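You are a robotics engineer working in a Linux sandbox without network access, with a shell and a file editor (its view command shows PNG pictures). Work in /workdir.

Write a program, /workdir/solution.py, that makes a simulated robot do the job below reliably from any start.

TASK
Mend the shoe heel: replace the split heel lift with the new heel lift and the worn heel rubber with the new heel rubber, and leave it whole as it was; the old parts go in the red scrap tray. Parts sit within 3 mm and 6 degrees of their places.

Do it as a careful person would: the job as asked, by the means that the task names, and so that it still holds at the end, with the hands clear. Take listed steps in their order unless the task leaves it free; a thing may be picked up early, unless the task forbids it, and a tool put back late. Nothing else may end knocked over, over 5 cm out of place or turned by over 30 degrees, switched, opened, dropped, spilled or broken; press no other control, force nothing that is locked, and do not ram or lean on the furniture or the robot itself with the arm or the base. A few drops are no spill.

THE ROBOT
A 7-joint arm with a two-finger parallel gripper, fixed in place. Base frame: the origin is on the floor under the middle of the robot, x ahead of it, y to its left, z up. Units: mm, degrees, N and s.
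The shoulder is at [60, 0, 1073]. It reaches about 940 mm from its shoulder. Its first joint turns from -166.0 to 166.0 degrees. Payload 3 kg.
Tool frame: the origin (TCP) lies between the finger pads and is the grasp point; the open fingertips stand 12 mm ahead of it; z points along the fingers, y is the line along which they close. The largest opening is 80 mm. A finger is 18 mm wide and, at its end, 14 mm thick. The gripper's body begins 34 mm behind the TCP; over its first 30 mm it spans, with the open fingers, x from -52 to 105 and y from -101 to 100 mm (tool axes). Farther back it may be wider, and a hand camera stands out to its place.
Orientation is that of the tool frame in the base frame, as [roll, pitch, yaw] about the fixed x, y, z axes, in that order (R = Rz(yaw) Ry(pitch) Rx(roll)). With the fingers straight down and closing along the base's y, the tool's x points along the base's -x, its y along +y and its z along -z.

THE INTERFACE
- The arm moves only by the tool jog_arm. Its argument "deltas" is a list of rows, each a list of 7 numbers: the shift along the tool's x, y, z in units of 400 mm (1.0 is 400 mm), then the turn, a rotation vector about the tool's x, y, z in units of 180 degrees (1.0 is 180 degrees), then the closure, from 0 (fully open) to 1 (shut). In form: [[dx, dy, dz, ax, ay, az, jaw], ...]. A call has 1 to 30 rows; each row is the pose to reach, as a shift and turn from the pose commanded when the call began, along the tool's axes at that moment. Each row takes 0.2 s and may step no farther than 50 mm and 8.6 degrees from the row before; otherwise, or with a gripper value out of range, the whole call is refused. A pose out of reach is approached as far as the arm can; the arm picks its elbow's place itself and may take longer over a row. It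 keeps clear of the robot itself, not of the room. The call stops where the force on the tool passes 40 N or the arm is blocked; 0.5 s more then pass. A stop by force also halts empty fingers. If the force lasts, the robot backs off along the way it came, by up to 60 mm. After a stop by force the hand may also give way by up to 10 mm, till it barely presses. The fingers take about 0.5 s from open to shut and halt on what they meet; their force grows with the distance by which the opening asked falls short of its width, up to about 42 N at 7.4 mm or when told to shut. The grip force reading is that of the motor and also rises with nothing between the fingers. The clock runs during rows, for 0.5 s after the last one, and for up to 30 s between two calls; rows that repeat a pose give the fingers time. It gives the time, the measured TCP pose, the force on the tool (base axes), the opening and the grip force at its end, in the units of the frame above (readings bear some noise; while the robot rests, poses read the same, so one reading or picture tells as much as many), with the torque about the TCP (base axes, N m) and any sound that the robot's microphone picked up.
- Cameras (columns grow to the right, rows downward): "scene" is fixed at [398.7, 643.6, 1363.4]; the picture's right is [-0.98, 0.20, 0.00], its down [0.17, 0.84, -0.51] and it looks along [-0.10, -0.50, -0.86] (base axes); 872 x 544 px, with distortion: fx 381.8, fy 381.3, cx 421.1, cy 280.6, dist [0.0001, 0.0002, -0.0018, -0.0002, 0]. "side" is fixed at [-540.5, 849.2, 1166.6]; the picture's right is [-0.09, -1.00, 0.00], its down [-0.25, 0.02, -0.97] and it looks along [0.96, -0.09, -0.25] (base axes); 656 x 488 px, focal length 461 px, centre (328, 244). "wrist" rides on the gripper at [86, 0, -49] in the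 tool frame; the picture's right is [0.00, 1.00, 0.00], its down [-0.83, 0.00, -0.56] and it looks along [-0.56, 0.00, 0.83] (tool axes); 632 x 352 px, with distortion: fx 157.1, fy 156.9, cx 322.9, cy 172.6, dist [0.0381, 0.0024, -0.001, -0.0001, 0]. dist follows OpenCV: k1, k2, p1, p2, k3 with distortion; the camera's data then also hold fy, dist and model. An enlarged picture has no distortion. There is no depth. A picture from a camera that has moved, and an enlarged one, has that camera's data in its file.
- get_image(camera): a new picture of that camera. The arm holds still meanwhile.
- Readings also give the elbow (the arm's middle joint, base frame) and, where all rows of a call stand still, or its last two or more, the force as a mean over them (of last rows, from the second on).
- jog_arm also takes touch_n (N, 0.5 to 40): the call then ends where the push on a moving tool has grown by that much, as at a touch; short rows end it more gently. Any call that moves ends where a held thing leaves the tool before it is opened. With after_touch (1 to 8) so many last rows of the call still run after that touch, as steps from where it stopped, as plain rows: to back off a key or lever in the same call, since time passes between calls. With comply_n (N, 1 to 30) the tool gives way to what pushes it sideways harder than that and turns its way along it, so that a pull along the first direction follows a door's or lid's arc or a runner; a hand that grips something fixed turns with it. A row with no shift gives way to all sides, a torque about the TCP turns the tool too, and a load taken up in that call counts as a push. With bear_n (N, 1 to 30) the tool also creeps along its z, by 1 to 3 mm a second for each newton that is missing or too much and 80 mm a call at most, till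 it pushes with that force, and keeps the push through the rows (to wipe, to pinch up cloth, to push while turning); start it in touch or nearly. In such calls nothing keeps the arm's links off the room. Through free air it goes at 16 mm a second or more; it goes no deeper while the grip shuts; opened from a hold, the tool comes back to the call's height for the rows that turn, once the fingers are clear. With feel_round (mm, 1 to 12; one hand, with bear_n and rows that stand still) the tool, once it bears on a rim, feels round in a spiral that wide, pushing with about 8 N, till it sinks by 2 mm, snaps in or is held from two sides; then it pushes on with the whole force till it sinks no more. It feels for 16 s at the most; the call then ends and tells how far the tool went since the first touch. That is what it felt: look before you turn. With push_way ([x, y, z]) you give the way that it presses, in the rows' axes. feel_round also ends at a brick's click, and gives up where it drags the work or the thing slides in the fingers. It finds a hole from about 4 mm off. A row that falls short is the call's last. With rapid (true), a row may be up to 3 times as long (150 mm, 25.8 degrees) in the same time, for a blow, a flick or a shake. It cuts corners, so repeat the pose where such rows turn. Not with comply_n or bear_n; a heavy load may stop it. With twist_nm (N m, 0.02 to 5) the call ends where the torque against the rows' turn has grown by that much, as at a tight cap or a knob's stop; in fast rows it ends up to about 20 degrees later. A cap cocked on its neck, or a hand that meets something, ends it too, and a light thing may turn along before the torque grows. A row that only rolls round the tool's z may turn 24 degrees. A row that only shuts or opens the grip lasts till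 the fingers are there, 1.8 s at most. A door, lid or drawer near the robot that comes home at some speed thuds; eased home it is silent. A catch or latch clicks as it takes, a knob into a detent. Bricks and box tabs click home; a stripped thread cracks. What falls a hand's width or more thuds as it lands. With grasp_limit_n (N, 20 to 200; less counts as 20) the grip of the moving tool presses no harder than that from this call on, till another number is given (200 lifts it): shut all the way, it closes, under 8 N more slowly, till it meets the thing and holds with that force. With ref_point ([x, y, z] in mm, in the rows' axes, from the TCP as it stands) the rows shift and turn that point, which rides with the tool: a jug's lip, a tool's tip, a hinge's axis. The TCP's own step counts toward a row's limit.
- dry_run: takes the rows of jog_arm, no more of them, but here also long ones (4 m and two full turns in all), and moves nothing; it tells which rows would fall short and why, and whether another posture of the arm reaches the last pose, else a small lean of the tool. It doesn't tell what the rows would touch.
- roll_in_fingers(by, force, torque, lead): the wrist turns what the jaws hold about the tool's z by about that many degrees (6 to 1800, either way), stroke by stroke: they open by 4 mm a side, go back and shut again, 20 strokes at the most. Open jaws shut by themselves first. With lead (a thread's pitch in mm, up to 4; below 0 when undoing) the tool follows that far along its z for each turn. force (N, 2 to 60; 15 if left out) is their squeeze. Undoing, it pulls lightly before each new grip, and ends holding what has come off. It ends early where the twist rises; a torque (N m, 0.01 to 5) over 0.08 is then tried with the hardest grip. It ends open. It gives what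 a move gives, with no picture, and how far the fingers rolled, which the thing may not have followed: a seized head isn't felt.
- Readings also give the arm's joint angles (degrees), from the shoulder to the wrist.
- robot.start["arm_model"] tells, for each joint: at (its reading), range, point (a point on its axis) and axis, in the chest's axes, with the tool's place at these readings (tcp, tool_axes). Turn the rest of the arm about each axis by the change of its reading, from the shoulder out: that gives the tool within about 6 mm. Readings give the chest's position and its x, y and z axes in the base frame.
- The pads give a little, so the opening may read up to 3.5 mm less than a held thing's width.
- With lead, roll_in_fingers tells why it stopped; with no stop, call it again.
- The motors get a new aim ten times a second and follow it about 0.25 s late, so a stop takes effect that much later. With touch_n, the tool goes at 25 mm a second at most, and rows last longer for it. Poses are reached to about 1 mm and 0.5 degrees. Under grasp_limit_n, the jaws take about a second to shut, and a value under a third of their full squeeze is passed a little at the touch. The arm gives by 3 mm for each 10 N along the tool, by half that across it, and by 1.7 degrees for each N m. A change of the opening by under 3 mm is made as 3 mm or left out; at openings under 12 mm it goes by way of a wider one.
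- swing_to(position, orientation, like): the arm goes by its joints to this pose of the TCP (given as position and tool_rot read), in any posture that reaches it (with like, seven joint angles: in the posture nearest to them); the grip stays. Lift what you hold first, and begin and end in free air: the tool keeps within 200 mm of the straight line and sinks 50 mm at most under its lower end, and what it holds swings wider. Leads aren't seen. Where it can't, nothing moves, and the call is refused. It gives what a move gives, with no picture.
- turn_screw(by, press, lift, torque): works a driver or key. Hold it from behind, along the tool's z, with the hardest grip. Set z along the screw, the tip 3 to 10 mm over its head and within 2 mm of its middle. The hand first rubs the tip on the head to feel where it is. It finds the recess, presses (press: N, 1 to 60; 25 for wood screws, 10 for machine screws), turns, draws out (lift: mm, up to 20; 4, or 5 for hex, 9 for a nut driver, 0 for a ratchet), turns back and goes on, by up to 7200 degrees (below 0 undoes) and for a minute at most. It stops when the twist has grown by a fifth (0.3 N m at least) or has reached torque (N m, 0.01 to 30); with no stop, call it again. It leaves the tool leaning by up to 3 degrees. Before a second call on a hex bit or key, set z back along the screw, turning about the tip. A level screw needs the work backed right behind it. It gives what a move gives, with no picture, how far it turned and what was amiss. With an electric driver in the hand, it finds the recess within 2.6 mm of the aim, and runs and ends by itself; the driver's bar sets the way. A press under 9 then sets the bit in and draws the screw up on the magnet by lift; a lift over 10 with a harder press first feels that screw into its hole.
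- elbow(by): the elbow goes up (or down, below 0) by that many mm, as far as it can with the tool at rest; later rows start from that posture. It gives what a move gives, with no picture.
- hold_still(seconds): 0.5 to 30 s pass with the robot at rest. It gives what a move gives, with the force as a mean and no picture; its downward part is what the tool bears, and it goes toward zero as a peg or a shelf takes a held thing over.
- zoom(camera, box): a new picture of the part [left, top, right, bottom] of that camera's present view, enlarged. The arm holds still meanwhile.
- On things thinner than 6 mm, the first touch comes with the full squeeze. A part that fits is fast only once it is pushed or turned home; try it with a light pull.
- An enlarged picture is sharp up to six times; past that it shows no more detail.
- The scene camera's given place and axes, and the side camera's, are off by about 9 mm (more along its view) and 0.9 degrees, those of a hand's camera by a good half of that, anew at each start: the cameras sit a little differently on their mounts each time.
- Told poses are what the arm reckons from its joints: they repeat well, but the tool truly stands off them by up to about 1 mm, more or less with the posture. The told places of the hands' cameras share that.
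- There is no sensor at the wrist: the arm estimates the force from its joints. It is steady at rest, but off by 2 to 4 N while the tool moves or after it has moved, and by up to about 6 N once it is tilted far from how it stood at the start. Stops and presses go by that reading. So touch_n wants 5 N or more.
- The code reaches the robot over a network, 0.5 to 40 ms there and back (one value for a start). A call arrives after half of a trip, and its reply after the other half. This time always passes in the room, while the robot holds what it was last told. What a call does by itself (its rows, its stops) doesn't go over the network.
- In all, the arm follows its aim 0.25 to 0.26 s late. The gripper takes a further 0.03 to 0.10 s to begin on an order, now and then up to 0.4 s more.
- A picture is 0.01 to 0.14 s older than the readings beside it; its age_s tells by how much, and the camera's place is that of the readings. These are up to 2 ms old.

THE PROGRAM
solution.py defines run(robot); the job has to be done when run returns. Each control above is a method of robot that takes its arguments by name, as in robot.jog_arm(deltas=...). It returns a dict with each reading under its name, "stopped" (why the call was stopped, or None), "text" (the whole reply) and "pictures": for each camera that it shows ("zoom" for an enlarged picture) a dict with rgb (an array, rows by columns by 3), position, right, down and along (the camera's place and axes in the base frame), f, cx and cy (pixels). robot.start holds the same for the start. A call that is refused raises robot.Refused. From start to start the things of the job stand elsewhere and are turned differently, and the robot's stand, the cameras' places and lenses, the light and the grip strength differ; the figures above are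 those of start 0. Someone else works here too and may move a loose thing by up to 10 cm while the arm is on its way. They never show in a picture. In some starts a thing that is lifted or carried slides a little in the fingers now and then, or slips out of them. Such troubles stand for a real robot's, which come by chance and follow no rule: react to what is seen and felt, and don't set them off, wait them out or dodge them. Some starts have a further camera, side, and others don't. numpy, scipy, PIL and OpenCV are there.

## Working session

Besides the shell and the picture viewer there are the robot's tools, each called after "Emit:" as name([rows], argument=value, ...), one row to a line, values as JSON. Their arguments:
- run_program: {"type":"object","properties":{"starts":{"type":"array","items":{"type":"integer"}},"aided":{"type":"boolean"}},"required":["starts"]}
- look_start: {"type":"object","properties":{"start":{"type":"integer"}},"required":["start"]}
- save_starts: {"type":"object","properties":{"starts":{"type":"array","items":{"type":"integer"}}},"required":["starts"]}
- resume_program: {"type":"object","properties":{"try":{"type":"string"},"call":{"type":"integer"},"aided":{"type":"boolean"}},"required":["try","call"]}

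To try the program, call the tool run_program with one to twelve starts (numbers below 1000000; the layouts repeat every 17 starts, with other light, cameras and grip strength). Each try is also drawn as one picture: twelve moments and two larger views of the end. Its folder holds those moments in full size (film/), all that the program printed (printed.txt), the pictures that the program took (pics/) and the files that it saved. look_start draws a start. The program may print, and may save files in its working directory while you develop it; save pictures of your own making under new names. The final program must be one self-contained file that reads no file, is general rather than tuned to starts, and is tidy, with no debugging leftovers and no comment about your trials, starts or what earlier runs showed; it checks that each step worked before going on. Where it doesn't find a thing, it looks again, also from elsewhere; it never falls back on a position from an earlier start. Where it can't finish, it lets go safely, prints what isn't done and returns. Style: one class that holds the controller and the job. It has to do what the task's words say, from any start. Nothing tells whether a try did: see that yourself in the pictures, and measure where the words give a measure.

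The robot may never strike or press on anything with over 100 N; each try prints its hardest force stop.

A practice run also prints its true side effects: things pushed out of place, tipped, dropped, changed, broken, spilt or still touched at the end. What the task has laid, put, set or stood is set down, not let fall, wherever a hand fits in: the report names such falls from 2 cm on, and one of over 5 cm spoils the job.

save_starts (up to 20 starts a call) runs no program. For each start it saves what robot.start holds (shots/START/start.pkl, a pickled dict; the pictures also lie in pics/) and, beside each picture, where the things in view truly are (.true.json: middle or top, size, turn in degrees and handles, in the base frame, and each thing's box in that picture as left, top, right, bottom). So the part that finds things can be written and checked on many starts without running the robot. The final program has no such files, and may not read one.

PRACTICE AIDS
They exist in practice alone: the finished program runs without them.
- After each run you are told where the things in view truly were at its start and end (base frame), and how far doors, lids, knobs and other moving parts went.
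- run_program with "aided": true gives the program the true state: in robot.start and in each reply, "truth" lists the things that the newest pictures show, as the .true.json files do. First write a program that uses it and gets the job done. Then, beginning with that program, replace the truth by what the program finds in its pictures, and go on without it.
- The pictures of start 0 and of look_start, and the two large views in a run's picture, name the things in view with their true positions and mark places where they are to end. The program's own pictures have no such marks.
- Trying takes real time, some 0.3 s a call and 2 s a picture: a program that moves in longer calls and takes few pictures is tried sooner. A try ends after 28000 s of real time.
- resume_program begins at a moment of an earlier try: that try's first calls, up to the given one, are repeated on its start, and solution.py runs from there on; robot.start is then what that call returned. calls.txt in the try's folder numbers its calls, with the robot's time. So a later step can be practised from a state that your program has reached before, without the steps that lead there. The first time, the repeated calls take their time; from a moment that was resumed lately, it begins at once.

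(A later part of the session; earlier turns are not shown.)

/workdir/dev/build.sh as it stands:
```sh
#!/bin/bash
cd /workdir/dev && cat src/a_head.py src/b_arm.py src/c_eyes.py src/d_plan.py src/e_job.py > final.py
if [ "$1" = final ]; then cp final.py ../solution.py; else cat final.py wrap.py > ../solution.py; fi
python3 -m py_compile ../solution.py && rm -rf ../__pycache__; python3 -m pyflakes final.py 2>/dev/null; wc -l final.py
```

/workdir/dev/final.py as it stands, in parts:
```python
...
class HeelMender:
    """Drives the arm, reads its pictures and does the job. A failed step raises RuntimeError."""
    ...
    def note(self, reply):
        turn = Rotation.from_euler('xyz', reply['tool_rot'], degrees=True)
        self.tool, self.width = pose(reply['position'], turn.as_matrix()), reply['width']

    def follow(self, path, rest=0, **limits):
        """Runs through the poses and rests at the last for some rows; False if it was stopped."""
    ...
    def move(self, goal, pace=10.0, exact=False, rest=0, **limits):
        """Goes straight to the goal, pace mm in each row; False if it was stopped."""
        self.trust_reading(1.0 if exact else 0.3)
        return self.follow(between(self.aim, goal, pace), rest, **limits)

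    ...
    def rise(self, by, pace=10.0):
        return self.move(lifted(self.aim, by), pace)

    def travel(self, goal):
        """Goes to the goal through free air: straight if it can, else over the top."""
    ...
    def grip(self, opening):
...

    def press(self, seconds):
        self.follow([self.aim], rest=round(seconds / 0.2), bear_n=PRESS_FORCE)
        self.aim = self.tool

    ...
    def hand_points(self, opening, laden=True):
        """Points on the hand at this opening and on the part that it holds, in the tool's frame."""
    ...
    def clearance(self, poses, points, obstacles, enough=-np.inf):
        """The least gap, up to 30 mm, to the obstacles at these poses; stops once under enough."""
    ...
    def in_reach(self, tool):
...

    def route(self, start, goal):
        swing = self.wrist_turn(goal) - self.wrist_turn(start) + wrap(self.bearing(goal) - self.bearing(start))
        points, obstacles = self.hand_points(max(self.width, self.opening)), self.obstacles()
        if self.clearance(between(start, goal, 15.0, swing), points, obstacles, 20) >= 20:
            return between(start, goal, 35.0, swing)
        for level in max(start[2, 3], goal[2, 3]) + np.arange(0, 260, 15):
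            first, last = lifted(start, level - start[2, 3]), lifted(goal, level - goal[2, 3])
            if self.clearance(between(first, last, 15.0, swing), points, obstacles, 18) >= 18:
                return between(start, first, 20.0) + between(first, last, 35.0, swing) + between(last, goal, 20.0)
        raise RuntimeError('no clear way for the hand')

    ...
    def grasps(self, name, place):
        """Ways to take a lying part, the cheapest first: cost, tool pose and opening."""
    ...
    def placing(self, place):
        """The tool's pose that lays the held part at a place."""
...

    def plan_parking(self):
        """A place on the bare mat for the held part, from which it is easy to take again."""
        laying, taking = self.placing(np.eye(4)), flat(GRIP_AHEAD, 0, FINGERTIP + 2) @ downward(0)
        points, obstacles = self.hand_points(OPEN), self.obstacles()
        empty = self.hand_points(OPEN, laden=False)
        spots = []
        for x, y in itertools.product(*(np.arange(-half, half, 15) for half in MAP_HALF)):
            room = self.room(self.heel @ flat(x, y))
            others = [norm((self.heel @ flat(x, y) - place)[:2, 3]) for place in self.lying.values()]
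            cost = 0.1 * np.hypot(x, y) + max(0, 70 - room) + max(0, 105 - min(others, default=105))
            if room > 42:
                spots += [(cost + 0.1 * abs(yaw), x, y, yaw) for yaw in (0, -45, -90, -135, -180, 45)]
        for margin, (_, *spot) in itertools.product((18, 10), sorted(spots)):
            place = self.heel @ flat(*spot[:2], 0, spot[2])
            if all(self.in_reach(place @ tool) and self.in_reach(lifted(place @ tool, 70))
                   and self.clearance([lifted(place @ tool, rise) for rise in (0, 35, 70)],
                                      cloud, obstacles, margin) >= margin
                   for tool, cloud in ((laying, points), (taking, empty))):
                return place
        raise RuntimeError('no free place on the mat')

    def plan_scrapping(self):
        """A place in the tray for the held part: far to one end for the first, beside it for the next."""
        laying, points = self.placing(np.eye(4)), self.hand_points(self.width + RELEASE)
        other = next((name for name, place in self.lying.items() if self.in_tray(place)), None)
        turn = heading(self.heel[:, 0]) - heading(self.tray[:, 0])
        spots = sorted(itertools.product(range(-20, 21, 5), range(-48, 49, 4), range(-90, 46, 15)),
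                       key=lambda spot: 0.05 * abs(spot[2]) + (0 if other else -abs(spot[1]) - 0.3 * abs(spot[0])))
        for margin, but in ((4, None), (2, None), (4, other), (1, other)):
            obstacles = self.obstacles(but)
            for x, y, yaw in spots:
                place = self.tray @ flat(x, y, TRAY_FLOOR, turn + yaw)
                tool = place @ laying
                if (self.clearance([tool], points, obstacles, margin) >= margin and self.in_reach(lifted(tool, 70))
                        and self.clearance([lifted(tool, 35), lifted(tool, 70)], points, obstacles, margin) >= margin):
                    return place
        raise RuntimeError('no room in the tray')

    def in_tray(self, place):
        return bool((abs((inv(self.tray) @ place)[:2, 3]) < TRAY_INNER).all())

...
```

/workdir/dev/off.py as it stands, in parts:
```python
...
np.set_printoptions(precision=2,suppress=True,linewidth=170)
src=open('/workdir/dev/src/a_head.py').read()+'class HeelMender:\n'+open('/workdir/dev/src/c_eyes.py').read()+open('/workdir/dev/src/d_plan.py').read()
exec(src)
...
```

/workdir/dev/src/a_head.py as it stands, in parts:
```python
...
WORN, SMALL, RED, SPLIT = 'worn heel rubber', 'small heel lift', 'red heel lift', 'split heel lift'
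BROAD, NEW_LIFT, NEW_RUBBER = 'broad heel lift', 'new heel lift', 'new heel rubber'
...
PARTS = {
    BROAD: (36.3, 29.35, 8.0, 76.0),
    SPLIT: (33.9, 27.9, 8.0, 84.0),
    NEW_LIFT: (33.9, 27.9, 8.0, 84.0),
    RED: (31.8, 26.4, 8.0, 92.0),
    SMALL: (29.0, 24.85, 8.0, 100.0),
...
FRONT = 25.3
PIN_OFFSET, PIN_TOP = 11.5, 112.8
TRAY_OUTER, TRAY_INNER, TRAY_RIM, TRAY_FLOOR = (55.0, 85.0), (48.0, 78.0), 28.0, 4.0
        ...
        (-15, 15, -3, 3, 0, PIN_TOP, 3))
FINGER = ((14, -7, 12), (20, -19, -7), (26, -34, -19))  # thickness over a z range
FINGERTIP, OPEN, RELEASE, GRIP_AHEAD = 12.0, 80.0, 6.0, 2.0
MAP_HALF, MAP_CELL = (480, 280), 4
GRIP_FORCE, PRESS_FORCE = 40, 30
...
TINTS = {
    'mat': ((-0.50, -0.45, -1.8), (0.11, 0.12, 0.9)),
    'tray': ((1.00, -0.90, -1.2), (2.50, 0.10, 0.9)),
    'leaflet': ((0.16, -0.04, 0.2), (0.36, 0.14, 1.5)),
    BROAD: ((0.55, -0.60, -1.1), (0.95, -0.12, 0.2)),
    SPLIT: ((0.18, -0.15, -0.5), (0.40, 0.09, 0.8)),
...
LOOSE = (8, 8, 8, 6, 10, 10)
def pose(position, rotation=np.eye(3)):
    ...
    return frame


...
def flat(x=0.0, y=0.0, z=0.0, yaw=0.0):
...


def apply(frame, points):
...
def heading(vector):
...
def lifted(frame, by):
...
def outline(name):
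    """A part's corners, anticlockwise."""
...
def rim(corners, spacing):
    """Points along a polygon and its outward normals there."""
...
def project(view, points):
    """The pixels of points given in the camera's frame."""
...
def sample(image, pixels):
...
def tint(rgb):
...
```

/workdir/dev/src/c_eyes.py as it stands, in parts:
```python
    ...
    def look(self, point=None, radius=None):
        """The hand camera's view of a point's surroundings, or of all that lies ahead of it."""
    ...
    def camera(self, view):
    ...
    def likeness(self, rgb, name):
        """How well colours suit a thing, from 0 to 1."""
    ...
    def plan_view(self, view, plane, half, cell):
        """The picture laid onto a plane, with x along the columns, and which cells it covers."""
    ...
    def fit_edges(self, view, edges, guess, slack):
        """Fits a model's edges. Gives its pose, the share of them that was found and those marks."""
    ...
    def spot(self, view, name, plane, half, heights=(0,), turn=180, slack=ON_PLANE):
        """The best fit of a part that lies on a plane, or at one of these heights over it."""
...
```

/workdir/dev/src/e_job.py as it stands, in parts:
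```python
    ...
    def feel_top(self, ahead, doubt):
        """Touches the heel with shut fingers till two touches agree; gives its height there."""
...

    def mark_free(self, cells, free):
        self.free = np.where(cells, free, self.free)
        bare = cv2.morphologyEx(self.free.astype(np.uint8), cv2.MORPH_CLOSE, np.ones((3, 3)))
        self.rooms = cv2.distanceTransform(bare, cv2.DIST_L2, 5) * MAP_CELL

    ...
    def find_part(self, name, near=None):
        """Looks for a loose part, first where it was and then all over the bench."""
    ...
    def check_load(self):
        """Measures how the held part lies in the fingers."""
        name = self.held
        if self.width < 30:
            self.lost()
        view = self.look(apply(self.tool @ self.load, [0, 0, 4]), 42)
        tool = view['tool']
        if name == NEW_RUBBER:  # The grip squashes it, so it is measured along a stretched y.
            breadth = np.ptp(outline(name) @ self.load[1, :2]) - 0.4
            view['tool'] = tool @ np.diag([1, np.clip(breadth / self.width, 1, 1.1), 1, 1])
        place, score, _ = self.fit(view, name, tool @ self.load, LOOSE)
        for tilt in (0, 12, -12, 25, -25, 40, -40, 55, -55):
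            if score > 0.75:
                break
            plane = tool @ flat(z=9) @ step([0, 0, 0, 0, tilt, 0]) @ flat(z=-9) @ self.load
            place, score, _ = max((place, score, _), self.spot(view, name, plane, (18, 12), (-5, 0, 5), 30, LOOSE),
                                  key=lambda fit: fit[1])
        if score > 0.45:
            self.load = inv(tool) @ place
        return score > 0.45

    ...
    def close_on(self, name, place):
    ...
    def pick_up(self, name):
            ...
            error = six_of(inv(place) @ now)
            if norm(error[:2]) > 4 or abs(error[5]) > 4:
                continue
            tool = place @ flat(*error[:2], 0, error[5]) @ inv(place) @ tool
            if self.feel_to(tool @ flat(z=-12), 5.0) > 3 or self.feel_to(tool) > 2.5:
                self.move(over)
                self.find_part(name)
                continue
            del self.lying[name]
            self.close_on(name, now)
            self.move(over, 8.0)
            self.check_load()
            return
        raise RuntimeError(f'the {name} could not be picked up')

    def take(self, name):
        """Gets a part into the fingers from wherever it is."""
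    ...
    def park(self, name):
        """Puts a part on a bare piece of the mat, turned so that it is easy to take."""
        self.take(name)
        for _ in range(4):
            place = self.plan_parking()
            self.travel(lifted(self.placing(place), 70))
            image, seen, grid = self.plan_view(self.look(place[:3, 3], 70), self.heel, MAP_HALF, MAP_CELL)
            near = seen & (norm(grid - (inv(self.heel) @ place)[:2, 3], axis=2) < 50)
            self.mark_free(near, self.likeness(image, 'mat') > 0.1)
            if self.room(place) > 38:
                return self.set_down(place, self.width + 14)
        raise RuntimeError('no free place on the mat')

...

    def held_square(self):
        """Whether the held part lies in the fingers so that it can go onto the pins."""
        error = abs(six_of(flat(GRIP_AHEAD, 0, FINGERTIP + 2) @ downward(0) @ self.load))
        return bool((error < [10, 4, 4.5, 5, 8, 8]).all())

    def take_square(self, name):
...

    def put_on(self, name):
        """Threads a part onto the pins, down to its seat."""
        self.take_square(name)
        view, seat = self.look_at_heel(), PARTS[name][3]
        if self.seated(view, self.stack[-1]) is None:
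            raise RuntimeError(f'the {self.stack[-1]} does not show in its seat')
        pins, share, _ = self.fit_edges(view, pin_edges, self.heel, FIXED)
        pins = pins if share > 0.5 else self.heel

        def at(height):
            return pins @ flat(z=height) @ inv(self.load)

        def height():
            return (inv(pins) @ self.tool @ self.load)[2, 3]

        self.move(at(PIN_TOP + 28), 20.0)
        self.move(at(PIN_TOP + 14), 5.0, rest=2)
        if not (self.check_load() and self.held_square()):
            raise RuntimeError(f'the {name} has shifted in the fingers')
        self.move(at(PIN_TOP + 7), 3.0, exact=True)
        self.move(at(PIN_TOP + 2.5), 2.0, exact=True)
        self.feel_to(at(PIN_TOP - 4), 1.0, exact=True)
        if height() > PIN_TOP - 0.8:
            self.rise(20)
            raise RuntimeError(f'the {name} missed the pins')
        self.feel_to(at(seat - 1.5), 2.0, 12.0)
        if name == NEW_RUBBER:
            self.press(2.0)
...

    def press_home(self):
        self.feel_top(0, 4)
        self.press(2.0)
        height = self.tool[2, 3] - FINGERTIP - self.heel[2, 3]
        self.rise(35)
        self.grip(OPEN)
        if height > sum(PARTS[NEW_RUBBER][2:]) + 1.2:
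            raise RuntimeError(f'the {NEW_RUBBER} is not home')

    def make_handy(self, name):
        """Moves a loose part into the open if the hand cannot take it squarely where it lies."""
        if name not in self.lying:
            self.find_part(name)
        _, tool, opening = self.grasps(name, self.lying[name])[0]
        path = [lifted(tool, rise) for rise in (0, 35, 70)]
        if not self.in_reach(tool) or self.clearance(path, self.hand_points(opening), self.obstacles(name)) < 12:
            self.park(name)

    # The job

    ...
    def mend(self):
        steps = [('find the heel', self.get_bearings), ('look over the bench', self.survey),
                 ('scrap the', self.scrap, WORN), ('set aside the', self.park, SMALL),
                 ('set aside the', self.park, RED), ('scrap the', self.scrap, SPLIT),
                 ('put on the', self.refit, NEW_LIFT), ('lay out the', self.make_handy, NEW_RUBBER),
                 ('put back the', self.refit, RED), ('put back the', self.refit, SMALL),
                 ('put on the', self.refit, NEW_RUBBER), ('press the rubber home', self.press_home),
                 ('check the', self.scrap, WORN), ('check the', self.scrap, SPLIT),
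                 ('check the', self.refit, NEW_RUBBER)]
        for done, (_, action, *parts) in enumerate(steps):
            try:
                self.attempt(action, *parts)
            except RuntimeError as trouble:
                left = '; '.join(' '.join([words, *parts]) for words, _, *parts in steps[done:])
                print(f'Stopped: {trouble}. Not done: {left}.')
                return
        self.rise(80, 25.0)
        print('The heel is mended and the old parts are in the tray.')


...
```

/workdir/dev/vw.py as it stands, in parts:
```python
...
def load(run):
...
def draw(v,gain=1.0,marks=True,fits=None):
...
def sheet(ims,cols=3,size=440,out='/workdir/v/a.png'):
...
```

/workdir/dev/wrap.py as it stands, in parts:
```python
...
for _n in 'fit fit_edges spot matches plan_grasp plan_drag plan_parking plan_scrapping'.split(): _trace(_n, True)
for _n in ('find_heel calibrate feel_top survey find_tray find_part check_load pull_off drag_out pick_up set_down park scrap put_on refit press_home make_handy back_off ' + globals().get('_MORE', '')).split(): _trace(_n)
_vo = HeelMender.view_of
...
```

View /workdir/runs/007_start1/film.png

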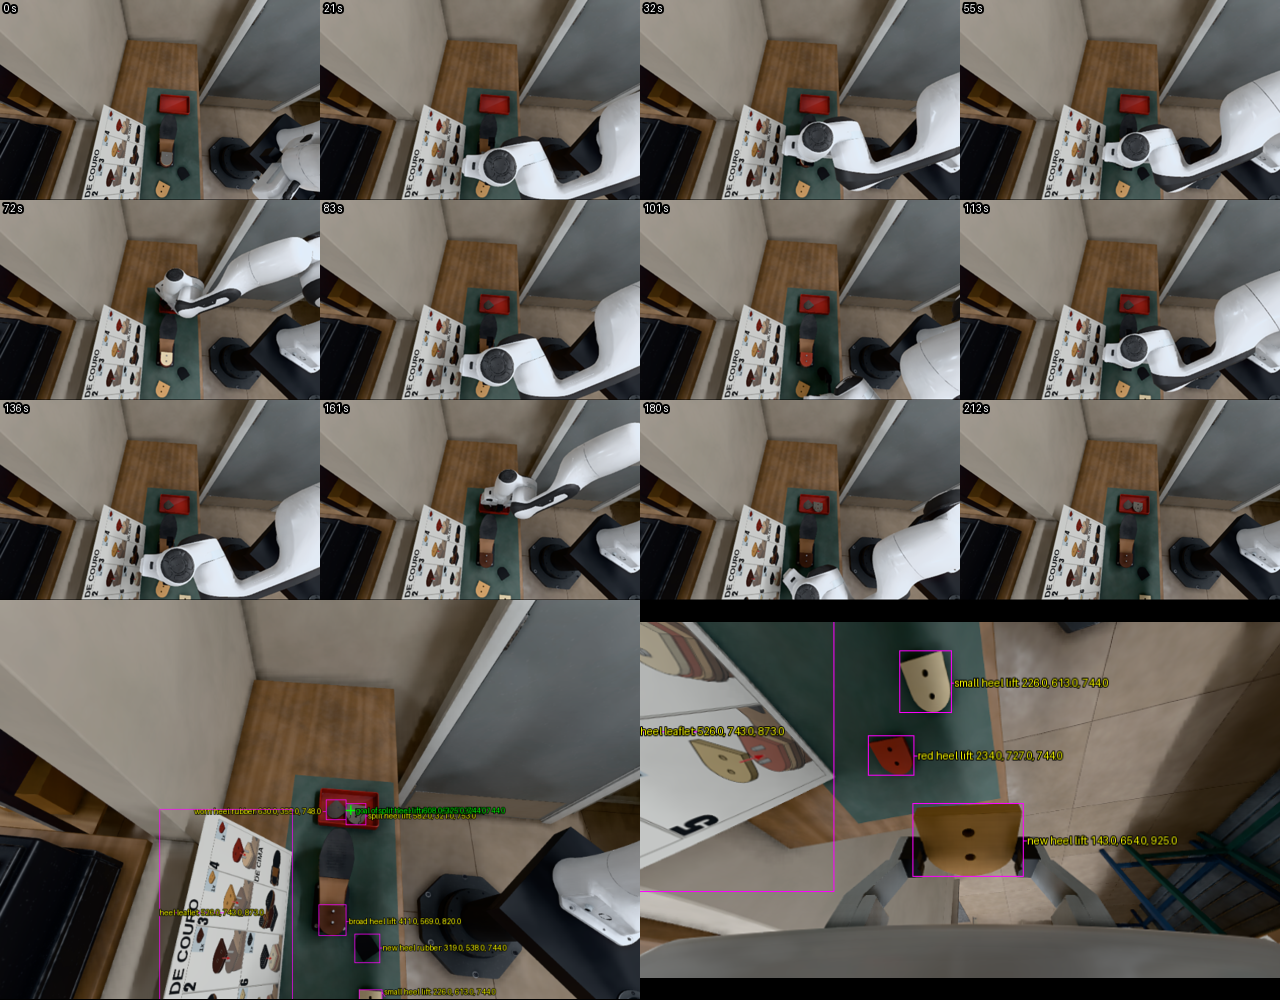

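```bash
cd /workdir/runs; grep -E "plan_parking|!!|^heel" 007_start1/log.txt | head -16 | cut -c1-150; cd ../dev; cat > tints.py <<'E'
from vw import *
import collections
np.set_printoptions(precision=2,suppress=True,linewidth=170)
m=HeelMender.__new__(HeelMender)
S=collections.defaultdict(list)
for d in sorted(sum([glob.glob('/workdir/runs/%s*'%a) for a in sys.argv[1:]],[])):
    try: V=pickle.load(open(d+'/views.pkl','rb'))
    except Exception: continue
    for v in V:
        fs=[f for f in v.get('fits',[])]
        if not fs: continue
        v['rgb']=cv2.GaussianBlur(v['raw'].astype(np.float32),(0,0),0.8)
        for n in {f[0] for f in fs}:
            f=max((f for f in fs if f[0]==n),key=lambda f:f[2])
            if f[2]<0.3: continue
            m.mount=f[3];m.mat_tint=f[5]
            P,share,_=m.fit_edges(v,partial(part_edges,n,f[4]),f[1],LOOSE)
            if share<0.65: continue
            face=np.insert(0.75*rim(outline(n),3.0)[0],2,PARTS[n][2],axis=1);px=project(v,apply(inv(m.camera(v))@f[1],face))
            c=np.median(tint(sample(v['rgb'],px[None]))[0],0)-f[5]
            H=inv(v['heel'])@f[1] if v['heel'] is not None else f[1]
            k='hand' if v['held']==n else 'heel' if H[2,3]>60 else 'tray' if H[0,3]>240 else 'mat'
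            S[n,k].append([*c,share,f[2]])
    del V
for k in sorted(S):
    a=np.array(S[k]);print('%-17s %-4s %3d'%(*k,len(a)),a.min(0),a.max(0),TINTS[k[0]] if k[1]=='heel' else '')
E
python3 tints.py 006 007
```

```text
heel [414.46, 565.32, 740.05] -45.029954268239045 mount [-3.8, -0.1, -7.0] [-0.49, 0.28, -0.03] mat [-0.25, -0.05, 4.23]
 plan_parking  -> (-165.0 -100.0 0.0 y-0.0 p0.0 r0.0) 0.2s
 plan_parking  -> (-240.0 -10.0 0.0 y-0.0 p0.0 r0.0) 0.2s
   plan_parking  -> (-285.0 -100.0 0.0 y-45.0 p0.0 r0.0) 0.5s
   plan_parking  -> (-270.0 -115.0 0.0 y-0.0 p0.0 r0.0) 0.8s
   plan_parking  -> (60.0 -130.0 0.0 y-90.0 p0.0 r0.0) 0.9s
   plan_parking  -> (120.0 -130.0 0.0 y-90.0 p0.0 r0.0) 0.4s
   !! no free place on the mat
  !! no free place on the mat
 !! no free place on the mat
   plan_parking  -> (-255.0 -130.0 0.0 y-0.0 p0.0 r0.0) 0.4s
   !! no free place on the mat
  !! no free place on the mat
 !! no free place on the mat
   !! no free place on the mat
  !! no free place on the mat
broad heel lift   heel   4 [ 0.78 -0.52 -0.53  0.84  0.69] [ 0.84 -0.45 -0.27  1.    0.88] ((0.55, -0.6, -1.1), (0.95, -0.12, 0.2))
new heel lift     hand  13 [ 0.5  -0.75 -0.02  0.79  0.48] [ 0.61 -0.2   0.79  0.97  0.93] 
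new heel lift     heel   8 [ 0.51 -0.55  0.22  0.69  0.72] [ 0.57 -0.42  0.63  1.    0.98] ((0.38, -0.6, 0.1), (0.72, -0.22, 1.4))
new heel lift     mat   12 [ 0.47 -0.66  0.27  0.79  0.69] [ 0.6  -0.37  0.77  1.    1.  ] 
new heel rubber   hand  12 [ 0.18 -0.16 -2.44  0.89  0.82] [ 0.53  0.18 -1.36  0.99  0.99] 
new heel rubber   heel   6 [ 0.29 -0.04 -1.69  0.98  0.69] [ 0.39  0.02 -1.32  1.    1.  ] ((-0.15, -0.15, -3.0), (0.6, 0.35, -0.7))
new heel rubber   mat   13 [ 0.14 -0.19 -2.11  0.89  0.77] [ 0.54  0.31 -1.05  1.    1.  ] 
red heel lift     hand  13 [ 1.19 -0.49 -0.78  0.91  0.56] [ 1.6  -0.29 -0.29  0.99  0.97] 
red heel lift     heel  13 [ 1.29 -0.68 -0.42  0.79  0.66] [ 1.46 -0.55 -0.08  1.    0.96] ((0.85, -0.65, -0.7), (1.5, -0.05, 0.7))
red heel lift     mat    6 [ 1.23 -0.48 -0.15  0.85  0.86] [ 1.34 -0.35  0.29  1.    1.  ] 
small heel lift   hand  13 [ 0.29 -0.25  0.23  0.92  0.78] [ 0.38 -0.1   0.58  1.    0.98] 
small heel lift   heel  13 [ 0.29 -0.18  0.58  0.8   0.8 ] [ 0.36 -0.07  0.93  1.    1.  ] ((0.2, -0.3, 0.3), (0.42, -0.05, 1.4))
small heel lift   mat    4 [ 0.29 -0.15  0.76  1.    1.  ] [ 0.36 -0.07  0.88  1.    1.  ] 
split heel lift   hand   5 [ 0.29 -0.12 -0.3   0.85  0.74] [ 0.39 -0.07 -0.09  0.91  0.86] 
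split heel lift   heel   5 [ 0.28 -0.05 -0.06  0.76  0.76] [0.34 0.04 0.29 0.8  0.97] ((0.18, -0.15, -0.5), (0.4, 0.09, 0.8))
split heel lift   tray  10 [ 0.25 -0.02  0.17  0.72  0.55] [0.33 0.06 0.56 0.88 0.88] 
worn heel rubber  hand   5 [ 0.28 -0.08 -0.46  0.7   0.63] [ 0.36 -0.03 -0.16  0.78  0.74] 
worn heel rubber  heel  35 [ 0.23 -0.   -0.17  0.66  0.65] [0.33 0.12 0.56 1.   1.  ] ((0.18, -0.14, -0.8), (0.38, 0.12, 0.7))
worn heel rubber  tray   7 [ 0.29 -0.1  -0.34  0.73  0.79] [0.37 0.09 0.32 1.   1.  ] 
```

```bash
cd /workdir/dev; cat > t10.py <<'E'
from vw import *
V=load('007_start1');m=HeelMender.__new__(HeelMender)
f=V[26]['fits'][0];m.mount=f[3];m.mat_tint=f[5];m.heel=V[26]['heel']
ims=[]
free=False
for i in (7,8,9):
    v=V[i];v['rgb']=cv2.GaussianBlur(v['raw'].astype(np.float32),(0,0),0.8)
    image,seen,_=m.plan_view(v,m.heel,MAP_HALF,MAP_CELL);l=m.likeness(image,'mat')*seen;free=free|(l>0.3)
    ims.append(np.hstack([(image*seen[...,None])[::-1,:,::-1].astype(np.uint8)]))
ims.append(cv2.cvtColor((free[::-1]*255).astype(np.uint8),8))
for i in (26,27,28,29,30):
    v=V[i];ims.append(draw(v));
    if i>26:
        l=m.likeness(cv2.GaussianBlur(v['raw'].astype(np.float32),(0,0),2),'mat');ims[-1][l<0.1]//=2;ims[-1][l<0.1,2]+=100
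sheet(ims,3)
E
python3 t10.py
```

```text
(no output)
```

View /workdir/v/a.png

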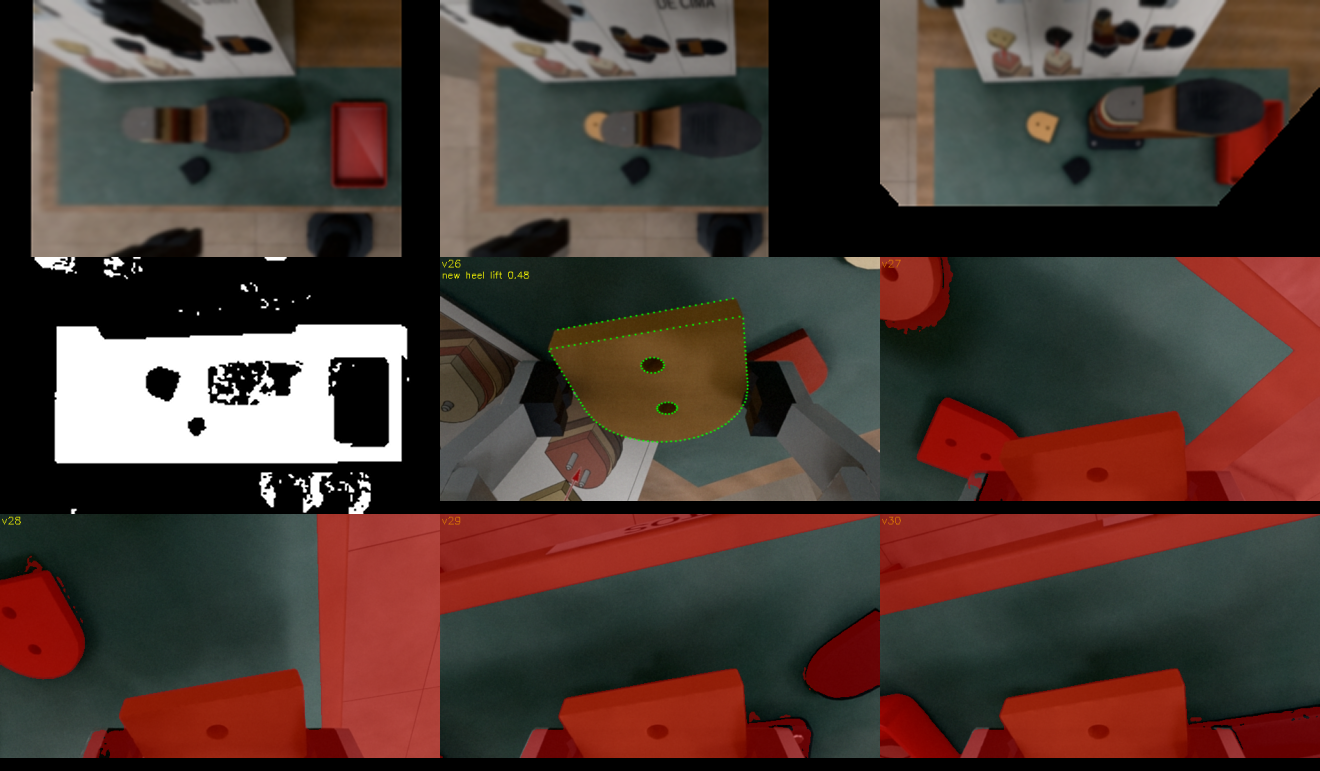

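```bash
cd /workdir/dev && cat > ed.py <<'E'
class F:
    def __init__(s,n): s.p='/workdir/dev/src/'+n+'.py'; s.s=open(s.p).read()
    def rep(s,a,b):
        assert s.s.count(a)==1,(s.s.count(a),a); s.s=s.s.replace(a,b); return s
    def cut(s,a,b,new):
        i=s.s.index(a); j=s.s.index(b,i+1); s.s=s.s[:i]+new+s.s[j:]; return s
    def save(s): open(s.p,'w').write(s.s)
E
python3 - <<'E'
from ed import F
f=F('a_head')
f.rep("FINGER = ((14, -7, 12), (20, -19, -7), (26, -34, -19))","FINGER = ((14, -7, 12), (16, -11, -7), (20, -19, -11), (26, -34, -19))")
f.cut("    BROAD: ((0.55","}\n",'''    BROAD: ((0.62, -0.75, -1.1), (1.05, -0.12, 0.1)),
    SPLIT: ((0.18, -0.20, -0.6), (0.45, 0.12, 0.9)),
    NEW_LIFT: ((0.38, -0.90, -0.2), (0.70, -0.18, 1.4)),
    RED: ((0.90, -0.85, -1.1), (1.90, -0.05, 0.7)),
    SMALL: ((0.20, -0.35, 0.1), (0.44, -0.02, 1.4)),
    WORN: ((0.18, -0.16, -0.8), (0.42, 0.16, 0.8)),
    NEW_RUBBER: ((-0.10, -0.30, -3.0), (0.70, 0.40, -0.7)),
''')
f.save()
f=F('b_arm')
f.rep("self.tool, self.width = pose(reply['position'], turn.as_matrix()), reply['width']","self.tool, self.width = pose(reply['position'], turn.as_matrix()), reply['width']\n        self.snapped = 'snap' in reply.get('text', '')")
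f.s=f.s[:f.s.index("\n    def press(")]
f.save()
f=F('d_plan')
f.cut("    def plan_scrapping(","    def in_tray(",'''    def plan_scrapping(self):
        """A place in the tray for the held part, as far as may be from the middle or the other part."""
        laying, points = self.placing(np.eye(4)), self.hand_points(self.width + RELEASE)
        other = next((name for name, place in self.lying.items() if self.in_tray(place)), None)
        shun = (inv(self.tray) @ self.lying[other])[1, 3] if other else 0.0
        spots = sorted(itertools.product(range(-15, 16, 5), range(-48, 49, 3), range(-135, 46, 15)),
                       key=lambda spot: 0.3 * abs(spot[0]) + 0.02 * abs(spot[2]) - abs(spot[1] - shun))
        turn = heading(self.heel[:, 0]) - heading(self.tray[:, 0])
        for margin, but in ((4.5, None), (3, None), (1.5, None), (3, other), (0, other)):
            obstacles = self.obstacles(but)
            for x, y, yaw in spots:
                place = self.tray @ flat(x, y, TRAY_FLOOR, turn + yaw)
                if self.clear(place @ laying, points, obstacles, margin):
                    return place
        raise RuntimeError('no room in the tray')

''')
f.rep('''            if all(self.in_reach(place @ tool) and self.in_reach(lifted(place @ tool, 70))
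                   and self.clearance([lifted(place @ tool, rise) for rise in (0, 35, 70)],
                                      cloud, obstacles, margin) >= margin
                   for tool, cloud in ((laying, points), (taking, empty))):
''','''            if (self.clear(place @ laying, points, obstacles, margin)
                    and self.clear(place @ taking, empty, obstacles, margin)):
''')
f.rep('''    def route(self''','''    def clear(self, tool, points, obstacles, margin):
        """Whether the hand can go straight down to a pose with this much room to spare."""
        path = [lifted(tool, rise) for rise in (0, 35, 70)]
        return (self.in_reach(path[0]) and self.in_reach(path[-1])
                and self.clearance(path, points, obstacles, margin) >= margin)

    def route(self''')
f.rep('''    def plan_parking(self):''','''    def mountable(self):
        """Whether the held part lies in the fingers so that the hand can bring it to its seat."""
        tool, obstacles = self.heel @ flat(z=PARTS[self.held][3]) @ inv(self.load), self.obstacles()
        return (tool[2, 2] < -0.75 and self.clear(tool, self.hand_skin, obstacles, 8)
                and self.clear(tool, self.hand_points(self.width + 14, laden=False), obstacles, 0.3)
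                and self.clear(tool, self.hand_points(self.width, laden=False), obstacles, 0.3))

    def plan_parking(self):''')
f.save()
f=F('e_job')
f.rep('''            del self.lying[name]
            self.close_on(name, now)
''','''            del self.lying[name]
            self.mark_free(self.cells_round(now, 45), True)
            self.close_on(name, now)
''')
f.rep('''    def mark_free(self''','''    def cells_round(self, place, radius):
        x, y = np.meshgrid(*(np.arange(-half, half + 1, MAP_CELL) for half in MAP_HALF))
        return norm(np.dstack([x, y]) - (inv(self.heel) @ place)[:2, 3], axis=2) < radius

    def mark_free(self''')
f.rep('''            self.travel(lifted(self.placing(place), 70))
            image, seen, grid = self.plan_view(self.look(place[:3, 3], 70), self.heel, MAP_HALF, MAP_CELL)
            near = seen & (norm(grid - (inv(self.heel) @ place)[:2, 3], axis=2) < 50)
            self.mark_free(near, self.likeness(image, 'mat') > 0.1)
''','''            self.travel(lifted(self.placing(place), 115))
            image, seen, _ = self.plan_view(self.look(place[:3, 3], 70), self.heel, MAP_HALF, MAP_CELL)
            self.mark_free(seen & self.cells_round(place, 48), self.likeness(image, 'mat') > 0.1)
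''')
f.rep('''        self.check_load()
        tool = self.placing(place)
        self.move(lifted(tool, self.aim[2, 3] - tool[2, 3]))
''','''        self.check_load()
        tool = self.placing(place)
        self.move(lifted(tool, self.aim[2, 3] - tool[2, 3]))
        self.move(lifted(tool, 45), 20.0)
''')
f.cut("    def held_square(","    def put_on(",'''    def take_to_mount(self, name):
        for _ in range(4):
            self.take(name)
            if self.mountable():
                return
            self.park(name)
        raise RuntimeError(f'the {name} does not lie right in the fingers')

''')
f.rep("self.take_square(name)","self.take_to_mount(name)")
f.rep('''        self.move(at(PIN_TOP + 28), 20.0)
        self.move(at(PIN_TOP + 14), 5.0, rest=2)
        if not (self.check_load() and self.held_square()):
''','''        self.travel(at(PIN_TOP + 28))
        self.move(at(PIN_TOP + 11), 5.0, rest=3)
        if not (self.check_load() and self.mountable()):
''')
f.rep("self.move(at(PIN_TOP + 7), 3.0, exact=True)","self.move(at(PIN_TOP + 6), 3.0, exact=True)")
f.rep('''        if name == NEW_RUBBER:
            self.press(2.0)
        if height() > seat + 1.8:
''','''        if height() > seat + 2.5:
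''')
f.cut("    def press_home(","    def make_handy(",'''    def press_home(self):
        """Presses the rubber down with shut fingers till it snaps onto the pins."""
        def home():
            return self.snapped or self.tool[2, 3] - FINGERTIP - self.heel[2, 3] < RUBBER_TOP + 0.6

        self.feel_top(0, 4)
        self.follow([self.aim], rest=10, bear_n=PRESS_FORCE)
        if not home():
            self.move(lifted(self.tool, -2.5), 0.5, exact=True, rest=3)
        done = home()
        self.rise(45)
        self.grip(OPEN)
        if not done:
            raise RuntimeError(f'the {NEW_RUBBER} is not home')

''')
f.rep('''        path = [lifted(tool, rise) for rise in (0, 35, 70)]
        if not self.in_reach(tool) or self.clearance(path, self.hand_points(opening), self.obstacles(name)) < 12:
''','''        if not self.clear(tool, self.hand_points(opening), self.obstacles(name), 12):
''')
f.rep(", ('lay out the', self.make_handy, NEW_RUBBER)","")
f.cut("    def make_handy(","    # The job","")
f.save()
f=F('a_head');f.rep("PIN_OFFSET, PIN_TOP = 11.5, 112.8","PIN_OFFSET, PIN_TOP, RUBBER_TOP = 11.5, 112.8, 117.55");f.save()
s=open('wrap.py').read().replace(" make_handy","");open('wrap.py','w').write(s)
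E
./build.sh; grep -n "PARK\|PUT_ON\|^REFIT\|MAKE\|!!\|load \[" ../runs/007_start2/log.txt | tail -22
```

```text
1122 final.py
179:    load [1.4, -4.4, -1.0, 0.1, 0.1, -90.4]
180:  PARK new heel lift
197:     load [1.0, -4.3, -1.1, 0.3, -0.4, -90.3]
216:    load [-1.1, -0.0, -0.4, 0.2, -0.4, 0.0]
226:   load [-1.0, 0.0, -0.3, 0.2, -0.3, 0.0]
236:MAKE_HANDY new heel rubber
237: PARK new heel rubber
259:    load [-0.5, -4.1, 0.4, 0.1, -0.4, 29.4]
266:    load [-0.6, -4.0, 0.4, 0.1, -0.3, 29.4]
272:REFIT red heel lift
273: PUT_ON red heel lift
287:    load [-1.0, 0.1, -0.7, -0.0, -0.2, 0.1]
297:   load [-1.0, 0.0, -0.7, -0.0, -0.3, 0.1]
307:REFIT small heel lift
308: PUT_ON small heel lift
321:    load [-0.6, 0.1, -0.2, -0.3, -0.1, 0.0]
331:   load [-0.6, 0.1, -0.2, -0.2, -0.1, -0.1]
341:REFIT new heel rubber
342: PUT_ON new heel rubber
359:    load [-0.9, 0.1, -0.1, 0.1, -0.3, 0.2]
369:   load [-0.6, 0.0, 0.1, 0.1, -0.5, 0.1]
403:REFIT new heel rubber
```

```bash
cd /workdir/dev && python3 - <<'E'
from ed import F
f=F('e_job')
f.rep("    # The job",'''    def make_handy(self, name):
        """Moves a loose part into the open if the hand cannot take it squarely where it lies."""
        if name not in self.lying:
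            self.find_part(name)
        _, tool, opening = self.grasps(name, self.lying[name])[0]
        if not self.clear(tool, self.hand_points(opening), self.obstacles(name), 12):
            self.park(name)

    # The job''')
f.rep("('put on the', self.refit, NEW_LIFT),","('put on the', self.refit, NEW_LIFT), ('lay out the', self.make_handy, NEW_RUBBER),")
f.save()
s=open('wrap.py').read().replace("press_home back_off","press_home make_handy back_off");open('wrap.py','w').write(s)
E
./build.sh
cat > judge.py <<'E'
import sys,glob,re,numpy as np
for d in sorted(sum([glob.glob('/workdir/runs/%s*'%a) for a in sys.argv[1:]],[])):
    try: L=open(d+'/log.txt').read()
    except Exception: continue
    print(d.split('/')[-1],'| parks',L.count('PARK '),'drags',L.count('DRAG_OUT'),'finds',L.count('FIND_PART'),'|',re.findall(r'heard: (\w+)',L),set(re.findall(r'!! (.*)',L)),re.findall(r'cpu (\d+)',L))
    for n in re.findall(r'\n +load (\[.*\])',L):
        v=np.array(eval(n))
        if (abs(v)>[2,1,1.6,1.5,1.5,2]).any(): print('    load',n)
E
```

```text
1130 final.py
```

Emit:
run_program(starts=[1,5,9,14,7,15], aided=true)

```text
start 1: the program ran to its end; ended at 350 s after 227 calls; force stops 0; side effects: none; picture: runs/008_start1/film.png
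truly, at the start (base frame, mm): broad heel lift middle [411.0, 569.0, 820.0], turned -45.0 degrees; new heel lift middle [328.0, 661.0, 744.0], turned -66.0 degrees; red heel lift middle [413.0, 567.0, 836.0], turned -45.0 degrees; small heel lift middle [413.0, 567.0, 844.0], turned -45.0 degrees; new heel rubber middle [319.0, 538.0, 744.0], turned 171.0 degrees; split heel lift middle [412.0, 568.0, 828.0], turned -45.0 degrees; worn heel rubber middle [414.0, 566.0, 853.0], turned -45.0 degrees; red scrap tray top [607.0, 324.0, 744.0], turned -45.0 degrees
truly, at the end (base frame, mm): broad heel lift middle [411.0, 569.0, 820.0], turned -45.0 degrees; new heel lift middle [412.0, 569.0, 828.0], turned -45.0 degrees; red heel lift middle [413.0, 567.0, 836.0], turned -45.0 degrees; small heel lift middle [414.0, 567.0, 844.0], turned -45.0 degrees; new heel rubber middle [414.0, 566.0, 853.0], turned -45.0 degrees; split heel lift middle [575.0, 298.0, 748.0], turned 0.0 degrees; worn heel rubber middle [633.0, 350.0, 748.0], turned -180.0 degrees; red scrap tray top [607.0, 323.0, 744.0], turned -45.0 degrees; heel leaflet middle [526.0, 743.0, 873.0], turned -43.0 degrees; red scrap tray middle [607.0, 323.0, 754.0], turned -45.0 degrees
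The heel is mended and the old parts are in the tray.

start 5: the program ran to its end; ended at 279 s after 177 calls; force stops 0; side effects: none; picture: runs/008_start5/film.png
truly, at the start (base frame, mm): broad heel lift middle [305.0, 605.0, 820.0], turned -45.0 degrees; new heel lift middle [268.0, 744.0, 744.0], turned 108.0 degrees; red heel lift middle [307.0, 603.0, 836.0], turned -45.0 degrees; small heel lift middle [307.0, 602.0, 844.0], turned -45.0 degrees; new heel rubber middle [350.0, 662.0, 744.0], turned 80.0 degrees; split heel lift middle [306.0, 604.0, 828.0], turned -45.0 degrees; worn heel rubber middle [308.0, 601.0, 853.0], turned -45.0 degrees; red scrap tray top [501.0, 359.0, 744.0], turned -45.0 degrees
truly, at the end (base frame, mm): broad heel lift middle [305.0, 605.0, 820.0], turned -45.0 degrees; new heel lift middle [306.0, 604.0, 828.0], turned -45.0 degrees; red heel lift middle [155.0, 725.0, 744.0], turned -47.0 degrees; small heel lift middle [181.0, 624.0, 744.0], turned -44.0 degrees; new heel rubber middle [350.0, 662.0, 744.0], turned 80.0 degrees; split heel lift middle [471.0, 339.0, 748.0], turned 0.0 degrees; worn heel rubber middle [526.0, 387.0, 748.0], turned -89.0 degrees; red scrap tray top [501.0, 359.0, 744.0], turned -45.0 degrees; heel leaflet middle [489.0, 744.0, 873.0], turned -45.0 degrees; red scrap tray middle [501.0, 359.0, 754.0], turned -45.0 degrees
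Trying again: the new heel lift has shifted in the fingers.
Trying again: the hand cannot get at the new heel rubber.
Trying again: the hand cannot get at the new heel rubber.
Trying again: the hand cannot get at the new heel rubber.
Trying again: the hand cannot get at the new heel rubber.
Stopped: the hand cannot get at the new heel rubber. Not done: lay out the new heel rubber; put back the red heel lift; put back the small heel lift; put on the new heel rubber; press the rubber home; check the worn heel rubber; check the split heel lift; check the new heel rubber.

start 9: the program ran to its end; ended at 221 s after 129 calls; force stops 0; side effects: heel lift is still touched; picture: runs/008_start9/film.png
truly, at the start (base frame, mm): broad heel lift middle [376.0, 463.0, 820.0], turned -45.0 degrees; new heel lift middle [357.0, 546.0, 744.0], turned -12.0 degrees; red heel lift middle [377.0, 461.0, 836.0], turned -45.0 degrees; small heel lift middle [378.0, 461.0, 844.0], turned -45.0 degrees; new heel rubber middle [167.0, 489.0, 744.0], turned 51.0 degrees; split heel lift middle [376.0, 462.0, 828.0], turned -45.0 degrees; worn heel rubber middle [379.0, 460.0, 853.0], turned -45.0 degrees; red scrap tray top [571.0, 218.0, 744.0], turned -45.0 degrees; red scrap tray middle [571.0, 218.0, 754.0], turned -45.0 degrees; heel leaflet middle [560.0, 602.0, 873.0], turned -45.0 degrees
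truly, at the end (base frame, mm): broad heel lift middle [376.0, 463.0, 820.0], turned -45.0 degrees; new heel lift middle [174.0, 571.0, 924.0], turned -135.0 degrees; red heel lift middle [279.0, 422.0, 744.0], turned -135.0 degrees; small heel lift middle [255.0, 591.0, 744.0], turned -45.0 degrees; new heel rubber middle [167.0, 489.0, 744.0], turned 51.0 degrees; split heel lift middle [591.0, 243.0, 748.0], turned 0.0 degrees; worn heel rubber middle [546.0, 194.0, 748.0], turned 0.0 degrees; red scrap tray top [571.0, 218.0, 744.0], turned -45.0 degrees; heel leaflet middle [560.0, 602.0, 873.0], turned -45.0 degrees
Trying again: the new heel lift has shifted in the fingers.
Trying again: no free place on the mat.
Trying again: no free place on the mat.
Trying again: no free place on the mat.
Stopped: no free place on the mat. Not done: put on the new heel lift; lay out the new heel rubber; put back the red heel lift; put back the small heel lift; put on the new heel rubber; press the rubber home; check the worn heel rubber; check the split heel lift; check the new heel rubber.

start 14: the program ran to its end; ended at 416 s after 261 calls; force stops 0; side effects: none; picture: runs/008_start14/film.png
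truly, at the start (base frame, mm): broad heel lift middle [446.0, 534.0, 820.0], turned -45.0 degrees; new heel lift middle [256.0, 580.0, 744.0], turned -113.0 degrees; red heel lift middle [448.0, 532.0, 836.0], turned -45.0 degrees; small heel lift middle [449.0, 531.0, 844.0], turned -45.0 degrees; new heel rubber middle [430.0, 603.0, 744.0], turned 76.0 degrees; split heel lift middle [447.0, 533.0, 828.0], turned -45.0 degrees; worn heel rubber middle [450.0, 530.0, 853.0], turned -45.0 degrees; red scrap tray top [642.0, 288.0, 744.0], turned -45.0 degrees; red scrap tray middle [642.0, 288.0, 754.0], turned -45.0 degrees
truly, at the end (base frame, mm): broad heel lift middle [446.0, 534.0, 820.0], turned -45.0 degrees; new heel lift middle [447.0, 533.0, 828.0], turned -45.0 degrees; red heel lift middle [448.0, 532.0, 836.0], turned -45.0 degrees; small heel lift middle [449.0, 531.0, 844.0], turned -45.0 degrees; new heel rubber middle [450.0, 530.0, 853.0], turned -45.0 degrees; split heel lift middle [664.0, 324.0, 748.0], turned -90.0 degrees; worn heel rubber middle [615.0, 264.0, 748.0], turned 0.0 degrees; red scrap tray top [640.0, 288.0, 744.0], turned -45.0 degrees; heel leaflet middle [589.0, 698.0, 873.0], turned -42.0 degrees; red scrap tray middle [640.0, 288.0, 754.0], turned -45.0 degrees
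Trying again: the new heel rubber is not in the fingers.
Trying again: the red heel lift is not in the fingers.
The heel is mended and the old parts are in the tray.

start 7: the program ran to its end; ended at 355 s after 230 calls; force stops 0; side effects: none; picture: runs/008_start7/film.png
truly, at the start (base frame, mm): broad heel lift middle [411.0, 640.0, 820.0], turned -45.0 degrees; new heel lift middle [144.0, 761.0, 744.0], turned -119.0 degrees; red heel lift middle [413.0, 638.0, 836.0], turned -45.0 degrees; small heel lift middle [413.0, 637.0, 844.0], turned -45.0 degrees; new heel rubber middle [275.0, 678.0, 744.0], turned -94.0 degrees; split heel lift middle [412.0, 639.0, 828.0], turned -45.0 degrees; worn heel rubber middle [414.0, 637.0, 853.0], turned -45.0 degrees; red scrap tray top [607.0, 395.0, 744.0], turned -45.0 degrees
truly, at the end (base frame, mm): broad heel lift middle [411.0, 640.0, 820.0], turned -45.0 degrees; new heel lift middle [412.0, 639.0, 828.0], turned -45.0 degrees; red heel lift middle [413.0, 638.0, 836.0], turned -45.0 degrees; small heel lift middle [414.0, 638.0, 844.0], turned -45.0 degrees; new heel rubber middle [414.0, 637.0, 853.0], turned -45.0 degrees; split heel lift middle [625.0, 427.0, 748.0], turned -90.0 degrees; worn heel rubber middle [581.0, 370.0, 748.0], turned 0.0 degrees; red scrap tray top [607.0, 395.0, 744.0], turned -45.0 degrees; heel leaflet middle [509.0, 795.0, 873.0], turned -46.0 degrees; red scrap tray middle [607.0, 395.0, 754.0], turned -45.0 degrees
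Trying again: the red heel lift does not show on the heel.
The heel is mended and the old parts are in the tray.

start 15: the program ran to its end; ended at 477 s after 302 calls; force stops 0; side effects: none; picture: runs/008_start15/film.png
truly, at the start (base frame, mm): broad heel lift middle [305.0, 463.0, 820.0], turned -45.0 degrees; new heel lift middle [112.0, 593.0, 744.0], turned 77.0 degrees; red heel lift middle [306.0, 461.0, 836.0], turned -45.0 degrees; small heel lift middle [307.0, 461.0, 844.0], turned -45.0 degrees; new heel rubber middle [281.0, 542.0, 744.0], turned -158.0 degrees; split heel lift middle [306.0, 462.0, 828.0], turned -45.0 degrees; worn heel rubber middle [308.0, 460.0, 853.0], turned -45.0 degrees; red scrap tray top [501.0, 218.0, 744.0], turned -45.0 degrees
truly, at the end (base frame, mm): broad heel lift middle [305.0, 463.0, 820.0], turned -45.0 degrees; new heel lift middle [306.0, 462.0, 828.0], turned -45.0 degrees; red heel lift middle [307.0, 461.0, 836.0], turned -45.0 degrees; small heel lift middle [308.0, 461.0, 844.0], turned -45.0 degrees; new heel rubber middle [308.0, 460.0, 853.0], turned -45.0 degrees; split heel lift middle [477.0, 208.0, 748.0], turned -90.0 degrees; worn heel rubber middle [527.0, 246.0, 748.0], turned -90.0 degrees; red scrap tray top [501.0, 218.0, 744.0], turned -45.0 degrees; heel leaflet middle [537.0, 551.0, 873.0], turned -46.0 degrees; red scrap tray middle [501.0, 218.0, 754.0], turned -45.0 degrees
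Trying again: the new heel rubber is not in the fingers.
Trying again: the red heel lift is not in the fingers.
Trying again: the red heel lift does not go down to its seat.
Trying again: the small heel lift does not go down to its seat.
Trying again: the small heel lift does not go down to its seat.
The heel is mended and the old parts are in the tray.
```

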